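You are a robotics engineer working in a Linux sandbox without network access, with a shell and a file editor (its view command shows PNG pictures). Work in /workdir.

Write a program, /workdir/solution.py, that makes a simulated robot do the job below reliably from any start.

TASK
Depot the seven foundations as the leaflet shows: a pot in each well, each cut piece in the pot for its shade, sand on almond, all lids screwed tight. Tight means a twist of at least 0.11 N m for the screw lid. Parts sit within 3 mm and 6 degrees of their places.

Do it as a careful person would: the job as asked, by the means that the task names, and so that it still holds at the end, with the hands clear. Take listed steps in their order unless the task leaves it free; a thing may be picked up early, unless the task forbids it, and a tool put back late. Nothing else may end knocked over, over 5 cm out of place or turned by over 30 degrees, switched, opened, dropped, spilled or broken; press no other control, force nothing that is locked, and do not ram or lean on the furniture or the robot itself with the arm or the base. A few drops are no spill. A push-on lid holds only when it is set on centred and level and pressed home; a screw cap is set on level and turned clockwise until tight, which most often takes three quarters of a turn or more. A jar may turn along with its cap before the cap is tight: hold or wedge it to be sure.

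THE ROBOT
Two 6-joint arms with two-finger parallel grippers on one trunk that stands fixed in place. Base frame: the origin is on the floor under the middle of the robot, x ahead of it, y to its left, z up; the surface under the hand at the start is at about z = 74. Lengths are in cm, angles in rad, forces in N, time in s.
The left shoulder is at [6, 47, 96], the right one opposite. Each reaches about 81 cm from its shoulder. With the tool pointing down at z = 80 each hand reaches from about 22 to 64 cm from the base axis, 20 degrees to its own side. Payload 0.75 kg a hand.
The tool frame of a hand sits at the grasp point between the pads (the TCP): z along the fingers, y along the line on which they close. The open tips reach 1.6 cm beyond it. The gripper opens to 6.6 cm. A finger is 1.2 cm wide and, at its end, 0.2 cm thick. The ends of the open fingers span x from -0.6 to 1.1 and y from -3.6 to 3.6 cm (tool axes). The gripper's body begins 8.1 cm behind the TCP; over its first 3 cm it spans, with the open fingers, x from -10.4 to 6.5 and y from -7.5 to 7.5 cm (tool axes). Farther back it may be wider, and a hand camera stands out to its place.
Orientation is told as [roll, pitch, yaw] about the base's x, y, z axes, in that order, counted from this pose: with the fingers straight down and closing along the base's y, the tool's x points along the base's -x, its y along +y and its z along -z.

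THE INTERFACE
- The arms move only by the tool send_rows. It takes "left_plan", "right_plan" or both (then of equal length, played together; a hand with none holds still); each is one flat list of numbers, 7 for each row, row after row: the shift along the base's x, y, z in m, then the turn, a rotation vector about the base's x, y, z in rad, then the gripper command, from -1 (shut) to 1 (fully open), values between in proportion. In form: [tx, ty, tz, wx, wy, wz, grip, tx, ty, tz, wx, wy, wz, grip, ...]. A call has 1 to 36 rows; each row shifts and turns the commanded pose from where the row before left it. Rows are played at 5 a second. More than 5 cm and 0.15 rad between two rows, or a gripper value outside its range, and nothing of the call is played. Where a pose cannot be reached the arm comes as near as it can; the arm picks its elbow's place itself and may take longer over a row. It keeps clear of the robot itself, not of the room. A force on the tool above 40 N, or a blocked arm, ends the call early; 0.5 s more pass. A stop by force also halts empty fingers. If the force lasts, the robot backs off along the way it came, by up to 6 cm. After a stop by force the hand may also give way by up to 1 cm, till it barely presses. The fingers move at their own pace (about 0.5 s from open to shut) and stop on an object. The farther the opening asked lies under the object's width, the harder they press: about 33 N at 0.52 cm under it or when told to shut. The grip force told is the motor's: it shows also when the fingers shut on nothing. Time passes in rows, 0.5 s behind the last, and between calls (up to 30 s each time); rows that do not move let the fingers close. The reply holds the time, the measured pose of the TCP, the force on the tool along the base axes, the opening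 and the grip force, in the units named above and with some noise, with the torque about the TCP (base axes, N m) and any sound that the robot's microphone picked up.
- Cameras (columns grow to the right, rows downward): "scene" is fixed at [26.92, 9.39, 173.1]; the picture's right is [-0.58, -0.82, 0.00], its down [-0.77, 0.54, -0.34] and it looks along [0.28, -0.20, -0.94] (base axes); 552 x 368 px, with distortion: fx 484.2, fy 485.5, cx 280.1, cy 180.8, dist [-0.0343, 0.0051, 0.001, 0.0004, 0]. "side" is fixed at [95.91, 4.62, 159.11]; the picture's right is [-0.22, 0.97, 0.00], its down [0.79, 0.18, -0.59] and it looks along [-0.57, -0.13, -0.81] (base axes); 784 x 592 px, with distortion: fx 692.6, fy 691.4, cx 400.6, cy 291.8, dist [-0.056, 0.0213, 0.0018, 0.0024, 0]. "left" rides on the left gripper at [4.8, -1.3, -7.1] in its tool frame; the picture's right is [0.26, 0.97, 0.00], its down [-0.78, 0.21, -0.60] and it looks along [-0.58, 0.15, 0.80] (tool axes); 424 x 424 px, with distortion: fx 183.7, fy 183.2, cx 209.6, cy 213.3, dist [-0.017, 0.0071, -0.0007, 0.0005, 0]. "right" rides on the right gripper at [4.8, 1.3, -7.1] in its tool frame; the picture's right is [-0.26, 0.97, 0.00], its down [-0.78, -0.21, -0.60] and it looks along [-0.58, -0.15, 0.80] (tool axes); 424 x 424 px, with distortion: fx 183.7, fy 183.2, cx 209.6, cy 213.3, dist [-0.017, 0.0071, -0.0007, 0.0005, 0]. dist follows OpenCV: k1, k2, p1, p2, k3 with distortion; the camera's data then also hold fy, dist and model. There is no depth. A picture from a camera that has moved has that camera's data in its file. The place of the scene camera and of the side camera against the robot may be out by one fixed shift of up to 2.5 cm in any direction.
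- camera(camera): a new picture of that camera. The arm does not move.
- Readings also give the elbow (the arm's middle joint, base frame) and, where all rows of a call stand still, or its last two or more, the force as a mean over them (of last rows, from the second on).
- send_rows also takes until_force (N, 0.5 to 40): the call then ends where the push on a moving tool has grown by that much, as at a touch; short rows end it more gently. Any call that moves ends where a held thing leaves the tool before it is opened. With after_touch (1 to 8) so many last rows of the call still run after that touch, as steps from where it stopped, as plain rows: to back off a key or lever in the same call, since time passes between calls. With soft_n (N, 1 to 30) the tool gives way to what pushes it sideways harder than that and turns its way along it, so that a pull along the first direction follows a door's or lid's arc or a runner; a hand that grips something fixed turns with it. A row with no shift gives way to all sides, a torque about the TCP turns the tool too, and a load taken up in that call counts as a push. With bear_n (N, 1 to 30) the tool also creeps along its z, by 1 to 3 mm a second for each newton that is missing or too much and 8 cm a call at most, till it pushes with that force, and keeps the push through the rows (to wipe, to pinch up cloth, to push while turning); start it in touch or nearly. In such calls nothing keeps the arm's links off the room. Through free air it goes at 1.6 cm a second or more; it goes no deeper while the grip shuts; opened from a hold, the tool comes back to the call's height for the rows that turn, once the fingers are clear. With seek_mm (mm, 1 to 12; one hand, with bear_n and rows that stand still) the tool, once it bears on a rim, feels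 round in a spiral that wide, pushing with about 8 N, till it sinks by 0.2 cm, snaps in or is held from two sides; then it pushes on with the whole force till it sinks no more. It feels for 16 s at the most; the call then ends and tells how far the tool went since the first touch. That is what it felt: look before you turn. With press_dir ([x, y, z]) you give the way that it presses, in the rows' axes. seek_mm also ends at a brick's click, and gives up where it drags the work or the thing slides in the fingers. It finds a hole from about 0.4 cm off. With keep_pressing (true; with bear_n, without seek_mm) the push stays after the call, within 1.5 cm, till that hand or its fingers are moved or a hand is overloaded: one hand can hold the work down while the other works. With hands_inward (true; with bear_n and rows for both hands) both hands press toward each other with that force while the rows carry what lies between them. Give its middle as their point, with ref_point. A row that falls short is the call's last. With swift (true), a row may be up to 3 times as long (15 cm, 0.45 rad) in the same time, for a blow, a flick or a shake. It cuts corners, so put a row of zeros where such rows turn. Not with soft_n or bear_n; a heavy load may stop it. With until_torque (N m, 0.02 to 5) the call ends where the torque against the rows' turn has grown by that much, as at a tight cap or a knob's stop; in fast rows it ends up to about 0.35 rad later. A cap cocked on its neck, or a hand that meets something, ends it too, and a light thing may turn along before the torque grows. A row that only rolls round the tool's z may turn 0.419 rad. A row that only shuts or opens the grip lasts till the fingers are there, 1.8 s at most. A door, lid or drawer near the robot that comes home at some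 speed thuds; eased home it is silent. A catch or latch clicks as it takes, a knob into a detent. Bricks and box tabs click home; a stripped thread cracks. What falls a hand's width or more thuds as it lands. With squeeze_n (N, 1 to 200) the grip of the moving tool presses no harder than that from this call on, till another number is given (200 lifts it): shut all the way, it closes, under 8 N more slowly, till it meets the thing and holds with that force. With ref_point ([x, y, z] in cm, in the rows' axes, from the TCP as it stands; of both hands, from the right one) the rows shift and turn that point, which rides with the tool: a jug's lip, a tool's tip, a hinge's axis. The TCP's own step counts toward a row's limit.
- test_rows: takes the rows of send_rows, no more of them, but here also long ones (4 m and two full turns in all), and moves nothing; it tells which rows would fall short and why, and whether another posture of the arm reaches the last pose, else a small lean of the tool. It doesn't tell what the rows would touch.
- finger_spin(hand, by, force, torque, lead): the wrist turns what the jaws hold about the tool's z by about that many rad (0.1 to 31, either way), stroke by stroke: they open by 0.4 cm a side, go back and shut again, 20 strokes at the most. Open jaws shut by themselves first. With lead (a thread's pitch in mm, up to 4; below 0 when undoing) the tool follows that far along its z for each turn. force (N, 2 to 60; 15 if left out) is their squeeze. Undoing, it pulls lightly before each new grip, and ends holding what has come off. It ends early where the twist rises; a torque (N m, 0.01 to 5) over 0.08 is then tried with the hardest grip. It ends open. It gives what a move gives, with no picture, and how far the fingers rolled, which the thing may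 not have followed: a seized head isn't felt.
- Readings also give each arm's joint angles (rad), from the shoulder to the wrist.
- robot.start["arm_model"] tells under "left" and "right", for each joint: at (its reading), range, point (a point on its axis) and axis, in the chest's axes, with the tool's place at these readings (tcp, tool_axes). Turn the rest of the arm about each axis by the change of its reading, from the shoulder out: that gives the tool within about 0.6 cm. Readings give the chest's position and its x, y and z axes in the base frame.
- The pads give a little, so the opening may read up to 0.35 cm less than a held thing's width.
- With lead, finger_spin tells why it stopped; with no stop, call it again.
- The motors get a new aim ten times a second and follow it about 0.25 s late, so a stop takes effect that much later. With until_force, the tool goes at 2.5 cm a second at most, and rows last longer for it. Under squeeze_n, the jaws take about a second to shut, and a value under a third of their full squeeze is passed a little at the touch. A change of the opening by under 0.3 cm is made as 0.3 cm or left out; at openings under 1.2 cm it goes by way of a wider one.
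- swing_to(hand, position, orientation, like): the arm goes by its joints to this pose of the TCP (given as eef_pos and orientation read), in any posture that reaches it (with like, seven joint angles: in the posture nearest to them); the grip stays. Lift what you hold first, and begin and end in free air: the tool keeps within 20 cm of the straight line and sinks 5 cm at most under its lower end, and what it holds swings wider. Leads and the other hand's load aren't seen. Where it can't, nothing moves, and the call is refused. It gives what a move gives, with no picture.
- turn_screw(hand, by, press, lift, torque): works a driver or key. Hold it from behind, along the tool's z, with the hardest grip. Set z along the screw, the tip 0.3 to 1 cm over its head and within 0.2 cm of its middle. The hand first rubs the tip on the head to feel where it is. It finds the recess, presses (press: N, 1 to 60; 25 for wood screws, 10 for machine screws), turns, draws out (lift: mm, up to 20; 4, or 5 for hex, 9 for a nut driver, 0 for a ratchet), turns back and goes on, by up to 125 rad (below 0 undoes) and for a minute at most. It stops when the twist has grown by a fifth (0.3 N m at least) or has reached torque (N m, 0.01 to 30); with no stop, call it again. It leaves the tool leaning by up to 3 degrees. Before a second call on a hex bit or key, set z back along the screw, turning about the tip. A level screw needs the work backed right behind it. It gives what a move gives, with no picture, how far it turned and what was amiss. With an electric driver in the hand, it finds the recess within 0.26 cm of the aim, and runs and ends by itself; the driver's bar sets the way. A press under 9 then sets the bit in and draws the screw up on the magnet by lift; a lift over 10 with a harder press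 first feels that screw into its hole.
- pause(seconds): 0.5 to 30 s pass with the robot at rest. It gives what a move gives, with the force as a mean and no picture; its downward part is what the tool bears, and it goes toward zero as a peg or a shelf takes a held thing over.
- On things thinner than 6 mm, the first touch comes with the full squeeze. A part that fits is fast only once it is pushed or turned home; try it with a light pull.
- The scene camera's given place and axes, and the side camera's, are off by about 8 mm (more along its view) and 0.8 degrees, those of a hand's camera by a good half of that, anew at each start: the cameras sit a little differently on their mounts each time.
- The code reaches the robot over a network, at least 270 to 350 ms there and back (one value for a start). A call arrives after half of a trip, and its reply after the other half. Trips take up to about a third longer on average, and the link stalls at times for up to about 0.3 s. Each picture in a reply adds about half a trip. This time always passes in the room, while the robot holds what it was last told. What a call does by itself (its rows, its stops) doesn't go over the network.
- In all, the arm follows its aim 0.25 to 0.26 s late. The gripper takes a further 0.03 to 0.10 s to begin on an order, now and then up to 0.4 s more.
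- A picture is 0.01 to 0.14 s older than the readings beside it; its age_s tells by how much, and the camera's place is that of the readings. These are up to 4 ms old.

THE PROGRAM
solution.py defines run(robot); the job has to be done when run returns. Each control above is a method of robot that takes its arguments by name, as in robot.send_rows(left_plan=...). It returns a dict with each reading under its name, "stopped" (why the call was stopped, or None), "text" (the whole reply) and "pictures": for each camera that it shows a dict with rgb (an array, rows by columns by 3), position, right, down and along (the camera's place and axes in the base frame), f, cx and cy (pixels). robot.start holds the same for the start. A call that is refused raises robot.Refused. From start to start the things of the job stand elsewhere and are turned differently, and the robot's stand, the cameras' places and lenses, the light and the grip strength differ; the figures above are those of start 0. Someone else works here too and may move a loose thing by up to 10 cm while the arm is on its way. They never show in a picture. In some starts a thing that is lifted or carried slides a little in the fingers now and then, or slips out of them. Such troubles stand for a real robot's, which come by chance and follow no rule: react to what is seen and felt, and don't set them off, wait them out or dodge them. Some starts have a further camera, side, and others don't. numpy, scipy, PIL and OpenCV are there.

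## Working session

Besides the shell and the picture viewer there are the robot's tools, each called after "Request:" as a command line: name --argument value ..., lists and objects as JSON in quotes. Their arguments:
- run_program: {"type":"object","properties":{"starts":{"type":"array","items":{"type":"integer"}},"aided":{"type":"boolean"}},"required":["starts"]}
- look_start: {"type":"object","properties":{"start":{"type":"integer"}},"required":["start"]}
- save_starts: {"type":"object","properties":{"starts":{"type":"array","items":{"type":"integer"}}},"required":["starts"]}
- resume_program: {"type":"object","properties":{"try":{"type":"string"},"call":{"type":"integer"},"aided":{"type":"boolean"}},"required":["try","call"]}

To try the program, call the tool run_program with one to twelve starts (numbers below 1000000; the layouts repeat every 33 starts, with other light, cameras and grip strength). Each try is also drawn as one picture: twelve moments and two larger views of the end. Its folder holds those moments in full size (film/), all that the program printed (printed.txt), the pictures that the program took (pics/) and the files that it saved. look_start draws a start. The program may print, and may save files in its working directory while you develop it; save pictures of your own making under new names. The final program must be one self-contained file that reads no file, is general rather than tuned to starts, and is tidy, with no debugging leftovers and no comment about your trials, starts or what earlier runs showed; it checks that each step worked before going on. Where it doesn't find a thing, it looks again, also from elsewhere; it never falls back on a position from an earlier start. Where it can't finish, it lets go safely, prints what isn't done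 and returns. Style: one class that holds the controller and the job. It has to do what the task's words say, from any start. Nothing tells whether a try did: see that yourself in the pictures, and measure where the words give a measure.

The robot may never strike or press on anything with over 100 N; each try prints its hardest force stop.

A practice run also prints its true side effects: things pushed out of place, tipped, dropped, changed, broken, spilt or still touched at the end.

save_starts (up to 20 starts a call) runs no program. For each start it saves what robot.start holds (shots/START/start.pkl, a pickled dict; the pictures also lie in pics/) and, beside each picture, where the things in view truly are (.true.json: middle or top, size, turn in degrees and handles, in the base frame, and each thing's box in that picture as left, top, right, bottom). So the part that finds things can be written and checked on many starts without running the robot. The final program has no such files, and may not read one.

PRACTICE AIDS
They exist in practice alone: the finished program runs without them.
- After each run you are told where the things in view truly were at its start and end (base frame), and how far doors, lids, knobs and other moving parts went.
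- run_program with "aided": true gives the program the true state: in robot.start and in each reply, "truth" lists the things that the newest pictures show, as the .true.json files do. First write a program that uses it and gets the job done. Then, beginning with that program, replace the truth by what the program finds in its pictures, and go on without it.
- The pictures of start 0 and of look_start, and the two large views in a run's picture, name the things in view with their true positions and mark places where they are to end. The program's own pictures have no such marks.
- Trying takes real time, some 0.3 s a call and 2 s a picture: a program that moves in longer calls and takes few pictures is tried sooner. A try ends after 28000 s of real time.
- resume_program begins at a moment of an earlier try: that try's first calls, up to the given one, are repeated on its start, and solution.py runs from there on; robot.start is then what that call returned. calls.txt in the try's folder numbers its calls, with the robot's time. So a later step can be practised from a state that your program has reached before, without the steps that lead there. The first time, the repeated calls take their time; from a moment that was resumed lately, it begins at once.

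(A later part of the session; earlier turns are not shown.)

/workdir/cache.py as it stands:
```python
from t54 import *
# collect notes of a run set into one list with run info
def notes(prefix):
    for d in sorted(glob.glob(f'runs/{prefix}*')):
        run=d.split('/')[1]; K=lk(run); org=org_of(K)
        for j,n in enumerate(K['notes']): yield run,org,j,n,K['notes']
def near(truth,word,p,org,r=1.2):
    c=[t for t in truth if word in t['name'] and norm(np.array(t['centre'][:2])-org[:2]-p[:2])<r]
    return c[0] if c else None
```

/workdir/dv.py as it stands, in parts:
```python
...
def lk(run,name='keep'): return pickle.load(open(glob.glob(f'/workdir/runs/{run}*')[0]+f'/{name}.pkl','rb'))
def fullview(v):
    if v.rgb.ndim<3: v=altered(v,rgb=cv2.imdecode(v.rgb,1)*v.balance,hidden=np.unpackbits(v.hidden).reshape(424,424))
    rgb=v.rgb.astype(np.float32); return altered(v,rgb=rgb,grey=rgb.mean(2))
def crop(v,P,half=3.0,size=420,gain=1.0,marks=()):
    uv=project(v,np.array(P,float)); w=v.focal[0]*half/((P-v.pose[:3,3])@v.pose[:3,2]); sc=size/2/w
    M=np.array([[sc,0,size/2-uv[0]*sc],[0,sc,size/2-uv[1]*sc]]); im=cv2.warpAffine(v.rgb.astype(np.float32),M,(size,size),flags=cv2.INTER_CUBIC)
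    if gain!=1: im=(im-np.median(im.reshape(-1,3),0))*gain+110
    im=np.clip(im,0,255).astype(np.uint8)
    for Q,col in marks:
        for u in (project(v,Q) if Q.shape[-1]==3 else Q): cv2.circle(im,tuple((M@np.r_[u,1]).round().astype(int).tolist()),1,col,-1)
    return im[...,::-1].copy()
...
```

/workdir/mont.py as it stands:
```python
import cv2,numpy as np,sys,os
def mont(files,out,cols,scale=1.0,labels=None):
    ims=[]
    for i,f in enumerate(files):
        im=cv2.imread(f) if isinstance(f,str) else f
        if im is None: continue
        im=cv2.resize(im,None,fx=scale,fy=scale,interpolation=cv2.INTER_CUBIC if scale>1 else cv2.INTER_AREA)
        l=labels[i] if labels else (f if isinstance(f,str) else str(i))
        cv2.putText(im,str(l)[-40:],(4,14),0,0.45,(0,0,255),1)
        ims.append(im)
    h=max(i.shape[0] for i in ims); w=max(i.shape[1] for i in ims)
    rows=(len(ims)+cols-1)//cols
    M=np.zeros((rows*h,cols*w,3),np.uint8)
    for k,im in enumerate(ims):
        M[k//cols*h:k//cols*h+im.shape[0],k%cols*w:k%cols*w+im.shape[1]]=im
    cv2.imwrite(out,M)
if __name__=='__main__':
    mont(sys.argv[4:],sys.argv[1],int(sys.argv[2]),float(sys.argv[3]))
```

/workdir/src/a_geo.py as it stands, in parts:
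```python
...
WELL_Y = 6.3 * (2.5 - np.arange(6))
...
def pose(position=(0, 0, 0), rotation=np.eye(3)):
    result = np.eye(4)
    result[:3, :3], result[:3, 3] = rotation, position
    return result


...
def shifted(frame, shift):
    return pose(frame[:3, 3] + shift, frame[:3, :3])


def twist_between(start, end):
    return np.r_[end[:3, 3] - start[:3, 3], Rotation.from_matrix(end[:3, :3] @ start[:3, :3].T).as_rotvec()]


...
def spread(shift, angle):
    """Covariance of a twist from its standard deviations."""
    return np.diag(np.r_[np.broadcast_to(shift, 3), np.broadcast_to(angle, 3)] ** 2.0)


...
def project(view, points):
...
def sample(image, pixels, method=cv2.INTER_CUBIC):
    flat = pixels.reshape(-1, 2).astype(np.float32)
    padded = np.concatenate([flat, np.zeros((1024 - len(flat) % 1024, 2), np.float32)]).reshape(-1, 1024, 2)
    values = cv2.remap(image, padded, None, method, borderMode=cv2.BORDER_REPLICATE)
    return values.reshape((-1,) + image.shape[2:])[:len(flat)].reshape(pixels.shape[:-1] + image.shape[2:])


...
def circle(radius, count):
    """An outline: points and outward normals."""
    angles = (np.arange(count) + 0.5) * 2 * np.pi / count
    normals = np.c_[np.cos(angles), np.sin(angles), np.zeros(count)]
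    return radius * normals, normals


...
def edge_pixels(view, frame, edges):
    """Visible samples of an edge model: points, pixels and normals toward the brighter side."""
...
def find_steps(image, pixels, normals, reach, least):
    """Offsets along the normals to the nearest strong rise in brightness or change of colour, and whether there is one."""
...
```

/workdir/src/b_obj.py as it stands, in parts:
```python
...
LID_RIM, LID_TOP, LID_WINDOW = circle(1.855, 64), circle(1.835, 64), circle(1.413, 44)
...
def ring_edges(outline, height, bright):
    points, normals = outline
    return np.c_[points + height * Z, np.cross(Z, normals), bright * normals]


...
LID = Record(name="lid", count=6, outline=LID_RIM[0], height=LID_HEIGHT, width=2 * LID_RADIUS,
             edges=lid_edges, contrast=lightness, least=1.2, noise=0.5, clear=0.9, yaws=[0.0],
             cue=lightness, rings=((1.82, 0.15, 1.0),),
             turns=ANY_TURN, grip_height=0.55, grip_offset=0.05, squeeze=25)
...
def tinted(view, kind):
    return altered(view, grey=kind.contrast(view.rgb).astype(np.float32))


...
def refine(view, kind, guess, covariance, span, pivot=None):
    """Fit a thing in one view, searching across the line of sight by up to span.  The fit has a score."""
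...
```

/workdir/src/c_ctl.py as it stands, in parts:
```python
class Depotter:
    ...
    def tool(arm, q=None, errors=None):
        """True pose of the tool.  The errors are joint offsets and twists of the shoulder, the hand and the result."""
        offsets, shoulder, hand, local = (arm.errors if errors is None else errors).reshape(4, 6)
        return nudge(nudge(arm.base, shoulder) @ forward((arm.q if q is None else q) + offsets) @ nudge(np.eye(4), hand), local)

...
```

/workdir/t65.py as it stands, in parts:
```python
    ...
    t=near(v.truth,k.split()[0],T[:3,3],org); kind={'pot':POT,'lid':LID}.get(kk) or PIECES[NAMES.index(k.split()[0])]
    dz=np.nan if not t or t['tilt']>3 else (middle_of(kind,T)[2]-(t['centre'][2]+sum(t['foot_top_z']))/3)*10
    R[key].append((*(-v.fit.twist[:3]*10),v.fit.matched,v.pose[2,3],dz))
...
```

View /workdir/runs/028_start101/film.png

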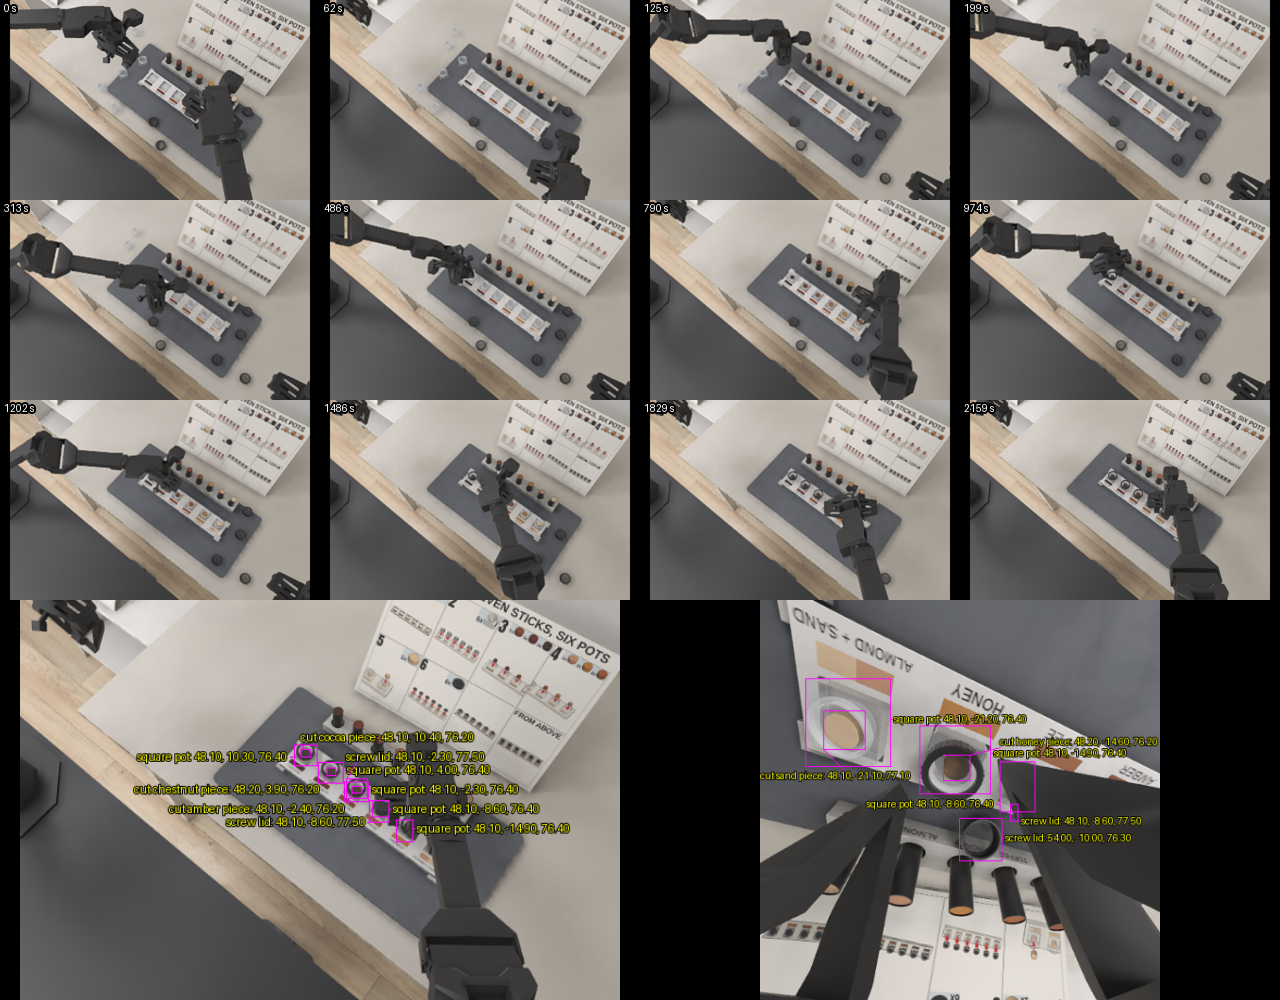

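```bash
cd /workdir; cat > t73.py <<'E'
from dv import *
K=lk(sys.argv[1]); S=[s for s in K['stat'] if s[1] in('ease','step')]
lo,hi=int(sys.argv[2]),int(sys.argv[3])
for a,b in zip(S,S[1:]):
    if a[1]=='ease' and lo<=a[0]<=hi:
        print(a[0],(a[3]*10).round(1),*( ((b[3]*1e3).round(1)[[1,3,4]],((b[4]-a[4])*1e3).round(1)) if b[1]=='step' else ('done',)))
E
python t73.py 028 556 585; python t73.py 028 740 760
cat > t74.py <<'E'
from dv import *
K=lk(sys.argv[1]); ims=[]
for l,v,k,T,n in K['notes']:
    if any(f'{l}:{n}'==a for a in sys.argv[2:]):
        v=fullview(v); ims.append(crop(v,T[:3,3]+0.5*Z,2.6,400))
print([f'{l}:{n}' for l,v,k,T,n in K['notes'] if n<730])
cv2.imwrite('v/a.png',np.vstack([np.hstack((ims+[0*ims[0]]*3)[i:i+4]) for i in range(0,len(ims),4)])) if ims else 0
E
python t74.py 028
```

```text
561 [-0.5 -0.8 -2.7] [ 0.3 -5.4 -0.6] [-0.2  0.5 -1.  -2.5  0.1 -2. ]
562 [-0.4 -0.3 -2.8] [ 0.9 -2.8 -0.4] [-0.4  1.  -0.8 -4.4 -5.6  3.2]
563 [-0.9  0.9 -3.1] [-0.9  2.3  5.3] [ 0.3 -0.6  0.4  4.5  5.5 -3.4]
564 [-0.4 -0.2 -2.7] [ 0.8 -2.3 -0.2] [-0.3 -0.2 -0.3 -2.7 -3.3 -2.7]
565 [-0.7  0.6 -3.3] [-0.6  1.4  3.7] [ 0.1  1.1 -2.4  5.6  7.5 -4.6]
566 [-0.3 -0.3 -2.7] [ 0.9 -2.7 -0.6] [ 0.5 -0.9  1.1 -5.8 -4.   3.4]
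567 [-0.6  0.3 -3.4] [-0.4 -0.1  2.8] [-0.1  0.1 -0.2 -3.7  4.7  0.9]
568 [ 0.4  0.3 -3.1] [ 0.8  2.4 -1.4] [-0.3 -0.2 -1.1  4.4 -3.3 -2.1]
569 [-0.6  0.6 -3.8] [-0.6  1.4  3.5] [ 0.5  0.1  0.5  2.7  4.2 -0.8]
570 [-0.2 -0.4 -3.1] [ 1.  -2.8 -1.3] [-0.8 -0.4 -0.4 -4.2 -3.6 -0.1]
571 [-0.3  0.8 -3.9] [-0.6  3.3  3. ] [-0.1 -0.1 -0.9  3.   8.  -1. ]
572 [ 0.7 -0.  -3.5] [ 0.2  1.7 -2.3] [ 0.5  0.3 -1.2  3.8 -3.5 -0.8]
573 [-0.7 -0.  -4. ] [-0.2 -1.9  2. ] [-0.2 -0.6  1.5 -3.6 -2.1 -0.8]
574 [-0.4  0.4 -4.1] [0.4 0.7 1.5] [ 0.9 -1.   1.5 -7.6 -2.4  8.8]
575 [-0.4  0.8 -4.6] [-0.6  3.1  3.3] [-0.3  1.2 -1.9  5.9  6.8 -3.5]
576 [ 0.2 -0.  -3.8] [ 0.9  0.1 -1.4] [-0.  -0.5  0.1 -4.1 -1.5  4.1]
577 [ 0.2  0.6 -4.4] [-0.3  3.4  1. ] [ 0.1  0.5 -1.   3.6  1.7  0.8]
578 [-0.   0.2 -4.1] [ 0.7  0.5 -0.2] [-0.3 -1.3  2.3 -4.6 -4.1  3.6]
579 [ 0.1  0.8 -4.6] [-0.4  4.4  1.6] [ 0.3  0.8 -2.2  5.3  7.8 -1.5]
580 [ 0.5 -0.3 -4.1] [ 1.1 -0.1 -3. ] [-0.3 -0.7 -0.2 -4.4 -3.2  5. ]
581 [ 0.3  0.8 -5. ] [-0.4  4.7  1.1] [-0.1 -0.   0.8  4.2  3.6  0.3]
582 [ 0.8 -0.2 -4.3] [ 0.4  1.4 -3. ] [ 0.1  0.3 -1.6  5.3 -2.6 -3.3]
583 [-0.4 -0.1 -4.8] [ 0.7 -2.1  0.3] [ 0.  -0.3 -1.2 -3.8  2.9  2.7]
584 [ 0.   0.3 -5.2] [ 0.7  1.  -0. ] [-0.8  0.4 -2.2  2.5  3.3 -2.9]
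585 [ 0.2  0.5 -5.4] [ 0.6  2.6 -0.3] [-0.   0.3 -0.9  0.2  0.6 -0.3]
742 [-0.9  0.4 -1.5] [-0.3  5.7  1. ] [ 0.2  0.7  0.5  4.2  2.2 -0.4]
743 [ 0.1  0.6 -0.6] [ 0.3  1.6 -2.1] [-0.9  0.1 -1.5 -2.5 -2.3  1.1]
744 [-1.2  0.4 -1.4] [-0.4  7.   1.8] [ 1.1  0.2 -1.4  0.2  5.1  3.7]
745 [-0.4  0.4 -1.3] [ 0.8  2.9 -1.1] [-1.   0.4  0.1  7.2 -3.5 -5.3]
746 [-0.5 -0.2 -1.2] [0.5 1.6 1.1] [ 0.5  0.5 -0.6 -5.7  2.8  6.2]
747 [-0.5  0.4 -1. ] [-0.1  3.9  0.2] [-0.2 -0.8  1.3  5.2 -0.4 -1.8]
748 [ 0.   0.3 -0.9] [ 0.9  0.7 -1.7] [ 1.1 -1.6  1.5 -9.3 -5.9  6.6]
749 [-0.9 -0.2 -2. ] [-0.6  3.6  3.1] [-0.5  1.5 -4.   4.6 11.1 -2.1]
750 [-0.2  0.6 -1.4] [ 1.   2.4 -2.1] [ 0.6 -0.3 -0.1 -8.6 -1.7  9.3]
751 [-1.   0.6 -1.9] [-0.2  6.6  0.5] [-0.4 -0.4  1.   7.8  1.3 -5.8]
752 [-0.1  0.7 -1.5] [ 0.2  2.5 -1.9] [-0.6  0.5 -2.3  6.2  0.8 -2.2]
753 [-0.1  0.  -1.9] [ 0.8  0.5 -0.6] [ 0.5  0.1 -0.3 -2.4 -0.7  4.2]
754 [-0.2 -0.2 -2. ] [0.6 0.3 0.5] [-0.3 -0.7  1.8 -1.6  4.4 -2.2]
755 [ 0.4  1.2 -1.4] [ 0.7  2.1 -4.5] [-0.2  0.4 -1.2  0.4  0.6  1.3]
756 [ 0.2  1.1 -1.5] [ 0.5  2.7 -3.7] [ 0.4 -0.7  0.8  4.4 -3.   0.2]
757 [ 0.5  0.2 -1.9] [ 1.1 -2.  -2.6] [ 0.3  0.5 -0.9 -0.2  0.5  0.4]
758 [ 0.5 -0.  -1.9] [ 1.  -2.6 -2. ] [-0.   0.4 -0.9  0.   0.4 -0.1]
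759 [ 0.4 -0.1 -1.9] [ 1.  -2.5 -1.4] [ 0.1 -0.6  1.8 -0.3 -3.2 -0.7]
760 [ 0.4 -0.3 -1.9] [ 0.9 -3.  -0.9] [-0.1  0.4 -0.4  0.1 -0.  -0.2]
['sight:216', 'hold:222', 'hold:224', 'hold:251', 'open:253', 'placed:255', 'sight:259', 'hold:267', 'hold:269', 'hold:276', 'open:278', 'placed:280', 'sight:284', 'hold:291', 'hold:293', 'hold:295', 'open:297', 'placed:299', 'sight:301', 'hold:308', 'hold:310', 'hold:372', 'open:374', 'placed:376', 'sight:378', 'hold:384', 'hold:386', 'hold:396', 'open:398', 'placed:400', 'sight:403', 'hold:409', 'hold:411', 'hold:418', 'open:420', 'placed:422', 'sight:425', 'hold:432', 'hold:434', 'hold:448', 'open:450', 'placed:452', 'sight:456', 'hold:464', 'hold:466', 'hold:468', 'high:470', 'hover:519', 'open:521', 'rest:523', 'rest:525', 'rest:548', 'sight:551', 'hold:557', 'hold:559', 'hold:561', 'high:622', 'hover:683', 'open:685', 'rest:687', 'rest:689', 'rest:727']
```

```bash
cd /workdir; python t74.py 028 sight:216 hold:251 placed:255 hold:396 placed:400 sight:456 hold:464 high:470 hover:519 open:521 rest:523 high:622 >/dev/null
```

```text
(no output)
```

View /workdir/v/a.png

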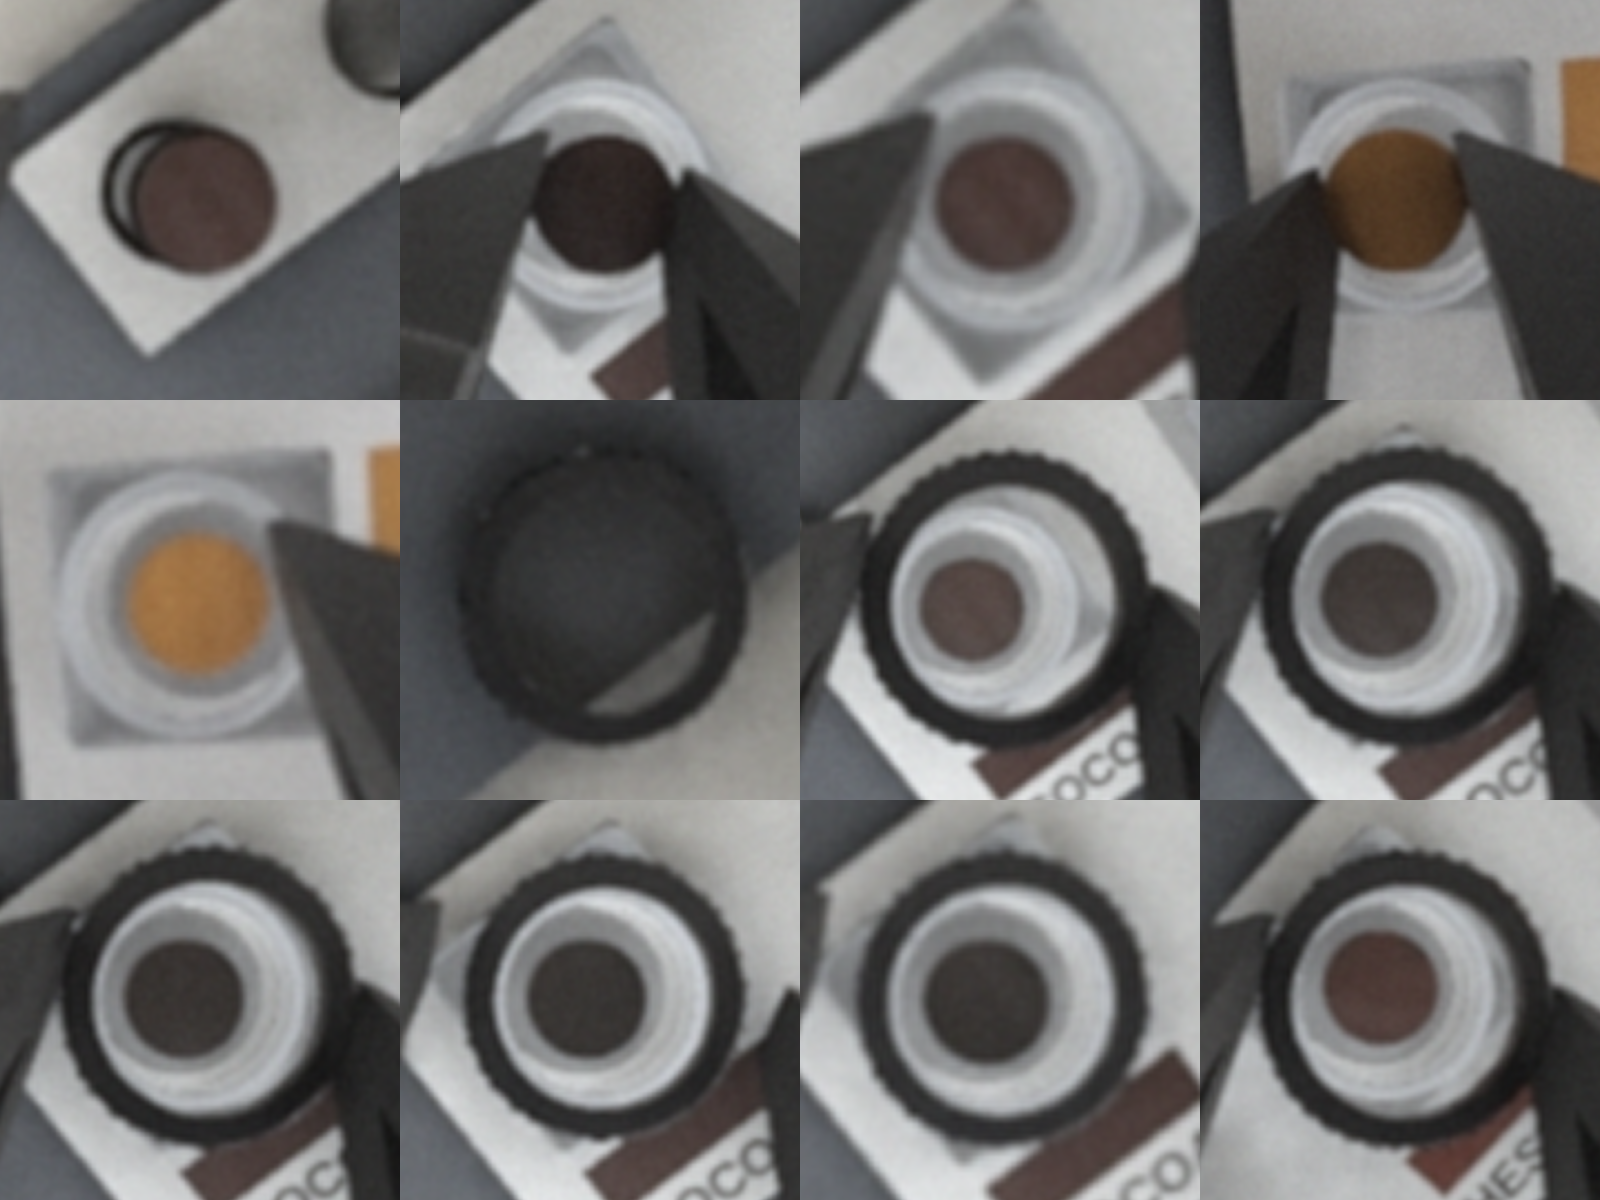

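```bash
cd /workdir; cat > t75.py <<'E'
from dv import *
K=lk(sys.argv[1]); ims=[]
N=K['notes']
def polar(v,c,z,f):
    e=(v.pose[:3,3]-c); a0=np.arctan2(e[1],e[0])
    a=a0+np.linspace(-np.pi,np.pi,300); r=np.linspace(2.0,0.7,195)
    P=np.stack([c[0]+r[:,None]*np.cos(a),c[1]+r[:,None]*np.sin(a),0*r[:,None]*a+z],-1)
    im=sample(f(v.rgb).astype(np.float32),project(v,P)); lo,hi=np.percentile(im[70:150],[12,99]); im=np.clip((im-lo)/(hi-lo)*255,0,255).astype(np.uint8)
    im=np.dstack([im]*3)
    for rr,zz,col in ((1.53,2.46,(0,0,255)),(1.28,2.48,(0,255,0)),(1.29,0.52,(255,0,0)),(1.315,1.77,(0,200,255))):
        Q=np.c_[c[0]+rr*np.cos(a),c[1]+rr*np.sin(a),0*a+75.2+zz]; E=v.pose[:3,3]; Q=E+(Q-E)*(z-E[2])/(Q[:,2:]-E[2])
        R=norm(Q[:,:2]-c[:2],axis=1); A=(np.arctan2(Q[:,1]-c[1],Q[:,0]-c[0])-a0+np.pi)%(2*np.pi)
        for x,y in list(zip(A/(2*np.pi)*299,(2.0-R)/1.3*194))[::10]: cv2.circle(im,(int(x),int(round(y))),1,col,-1)
    return im
for j,(l,v,k,T,n) in enumerate(N):
    if l=='hover' and len(ims)<4:
        row=[]
        o=fullview(N[j+1][1]); f=refine(o,LID,shifted(v.extra,-0.35*Z),spread((0.1,0.1,0.1),0.005),0.3)
        print(n,twist_between(v.extra,f.pose),f.score,twist_between(v.extra,T)[:3])
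        for vv,c in ((fullview(v),v.extra[:3,3]),(o,f.pose[:3,3])):
            for fn in (blueness,lambda x:x[...,2]-x[...,0]+0*x[...,1]): row.append(polar(vv,c,77.64,fn))
        ims.append(np.hstack(row))
row=[]
for j,(l,v,k,T,n) in enumerate(N):
    if l=='placed' and len(row)<4: row.append(polar(fullview(v),np.r_[0,WELL_Y[np.abs(WELL_Y-T[1,3]).argmin()],77],77.64,blueness))
cv2.imwrite('v/a.png',np.vstack(ims+[np.hstack(row)]))
E
python t75.py 028
```

```text
519 [-0.01 -0.02 -0.55 -0.   -0.   -0.  ] 1.737009154061822 [-0.02 -0.01 -0.08]
683 [ 0.02  0.   -0.55 -0.   -0.    0.  ] 1.717333946867369 [ 0.01 -0.    0.16]
864 [ 0.05  0.   -0.42  0.   -0.    0.  ] 1.5322870257943726 [ 0.07 -0.04  1.13]
1014 [ 0.03 -0.01 -0.41  0.   -0.    0.  ] 1.5580873621788423 [0.01 0.   0.39]
```

View /workdir/v/a.png

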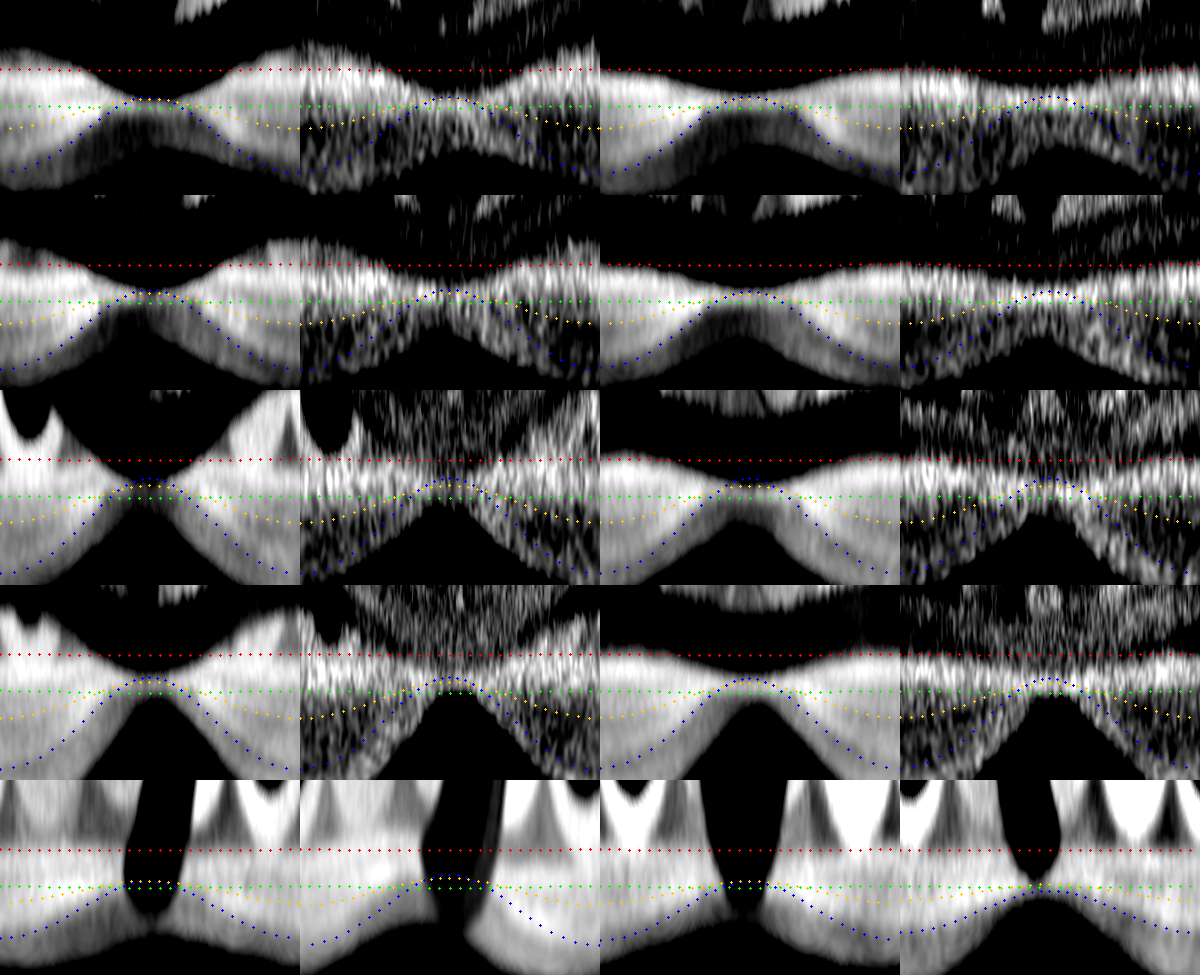

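```bash
cd /workdir; grep -vE "^      [0-9]" runs/028_start101/out.txt | cut -c1-150 | tail -22; python t54.py 028; cat > t76.py <<'E'
from cache import *
for run,org,j,n,N in notes(sys.argv[1]):
    if n[0]=='hover':
        h=[m for m in N[:j] if m[0]=='hold'][-1]; hold=inv(h[1].tool)@h[1].extra
        t=near(n[1].truth,'lid',n[3][:3,3],org)
        out=[]
        for m in (n,N[j+1],N[j+2]):
            v=tinted(fullview(m[1]),LID); g=n[1].tool@hold if m is n else shifted(n[1].extra,-0.375*Z)
            f=refine(fullview(m[1]),LID,g,spread((0.1,0.1,0.001),0.001),0.3).pose
            for E in (ring_edges(LID_TOP,1.0,1),ring_edges(LID_WINDOW,1.1,-1)):
                p,px,nr,s=edge_pixels(v,f,E); o,ok=find_steps(v.grey,px,nr,2,1.2); out.append(np.median(o[ok])*E[0,6:8]@E[0,:2]/norm(E[0,:2])*norm(p[0]-v.pose[:3,3])/184)
        print(run,n[4],n[1].arm,'grasp z',(n[1].tool@hold)[2,3].round(2),'fit',n[3][2,3].round(2),'true',t and t['foot_top_z'],np.round(out,3)*10)
E
python t76.py 028
```

```text
   let go [-0.05  0.39  0.37  0.01 -0.01  0.01] 4.41 0.0
      SHORT [ 0.    0.    0.06 -0.08 -0.04 -6.18] [ 1. -1. -1.  1.  1.  1.] call 1184
   rest 0.0 [ 0.    0.   -0.33  0.    0.  ]
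LOST lid  [ -2.18  -8.96 115.5 ] call 1185
      SHORT [ 0.01 -0.01  0.15 -0.19 -0.11 -6.06] [ 1.  1. -1.  1.  1. -1.] call 1187
search lid right
search lid right
found lid [ 19.8 -11.7  74. ] 0 0.62 0.66
pick lid right -28 [-10.1 -34.1  74. ] call 1204
   sight 1.56 [ 0.02  0.08 -0.02] 15
   grip 3.6 26.5 [-0.02 -0.01  0.04]
   hold 1.65 [ 0.02 -0.01 -0.07  0.    0.01  0.  ] 152 [-0.    0.06 -0.01]
   under 0.48 29 [0.01 0.02]
   hold 1.54 [ 0.01 -0.01 -0.05  0.    0.01  0.  ] 134 [-0.02 -0.04 -0.  ]
   under 0.58 39 [0.02 0.02]
   hold 1.52 [ 0.01 -0.01 -0.04  0.    0.02  0.  ] 113 [-0.01  0.01  0.02]
   hover [-0.01  0.   -0.05  0.01 -0.01 -0.02] tries 28 37 call 1282
   let go [-0.01  0.03  0.    0.   -0.   -0.  ] 4.4 0.0
   rest 1.83 [ 0.01 -0.06 -0.52  0.06  0.01]
   strokes right 0 1.8 call 1287
      STOPPED stopped in row 4 (right hand): the torque grew by the amount asked; the commanded pose is now the measured one 3.61 call 1310
   screwed 1.47 -0.06 0.005379575493973564 call 1314
## 028_start101
0 l 27 519 hov [-0.2 -0.  -0.8] open [ 0.2  0.1 -0.9] rest [-0.3 -0.1 -5.9] | -1,0 -1,0 0,0 0,0
1 l 26 683 hov [ 0.1 -0.1  1.6] open [-1.1  0.1  1.6] rest [ 0.2 -0.1 -5.4] | 0,0 0,0 0,0 0,0
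2 r 25 864 hov [ 0.8  0.1 11.3] open [ 1.4  0.3 11.5] rest [ 0.2  0.5 -5. ] | 0,-1 0,-1 0,-1 0,-1
3 r 27 1014 hov [0.1 0.1 3.9] open [0.2 0.5 4.1] rest [-0.   0.3 -4.7] | 2,-1 2,-1 2,-1 2,-1
4 r 66 1181 hov [  2.3  -4.9 362.4] open [  3.5  -8.6 366.1] rest [ 0.   0.  -3.3] | -1,0 -1,0 -1,0 -1,0
4 r 28 1283 hov [-0.1 -0.1 -0.5] open [-0.4  0.1 -0.5] rest [ 0.6 -0.3 -5.2] | -1,0 -1,0 0,2 0,2
028_start101 519 left grasp z 77.6 fit 77.56 true None [-0.01 -0.09 -0.29 -0.34 -0.37 -0.21]
028_start101 683 left grasp z 77.81 fit 77.8 true None [-0.01 -0.05 -0.3  -0.09 -0.29 -0.1 ]
028_start101 864 right grasp z 78.85 fit 78.77 true [78.6, 79.9] [-0.15 -0.   -0.08 -0.17 -0.15 -0.13]
028_start101 1014 right grasp z 78.03 fit 78.03 true [77.9, 79.2] [ 0.02  0.03 -0.08 -0.16 -0.12 -0.07]
numpy/_core/fromnumeric.py:3860: RuntimeWarning: Mean of empty slice.
  return _methods._mean(a, axis=axis, dtype=dtype,
numpy/_core/_methods.py:144: RuntimeWarning: invalid value encountered in scalar divide
  ret = ret.dtype.type(ret / rcount)
Traceback (most recent call last):
  File "/workdir/t76.py", line 11, in <module>
    p,px,nr,s=edge_pixels(v,f,E); o,ok=find_steps(v.grey,px,nr,2,1.2); out.append(np.median(o[ok])*E[0,6:8]@E[0,:2]/norm(E[0,:2])*norm(p[0]-v.pose[:3,3])/184)
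                                                                                                                                       ~^^^
IndexError: index 0 is out of bounds for axis 0 with size 0
```

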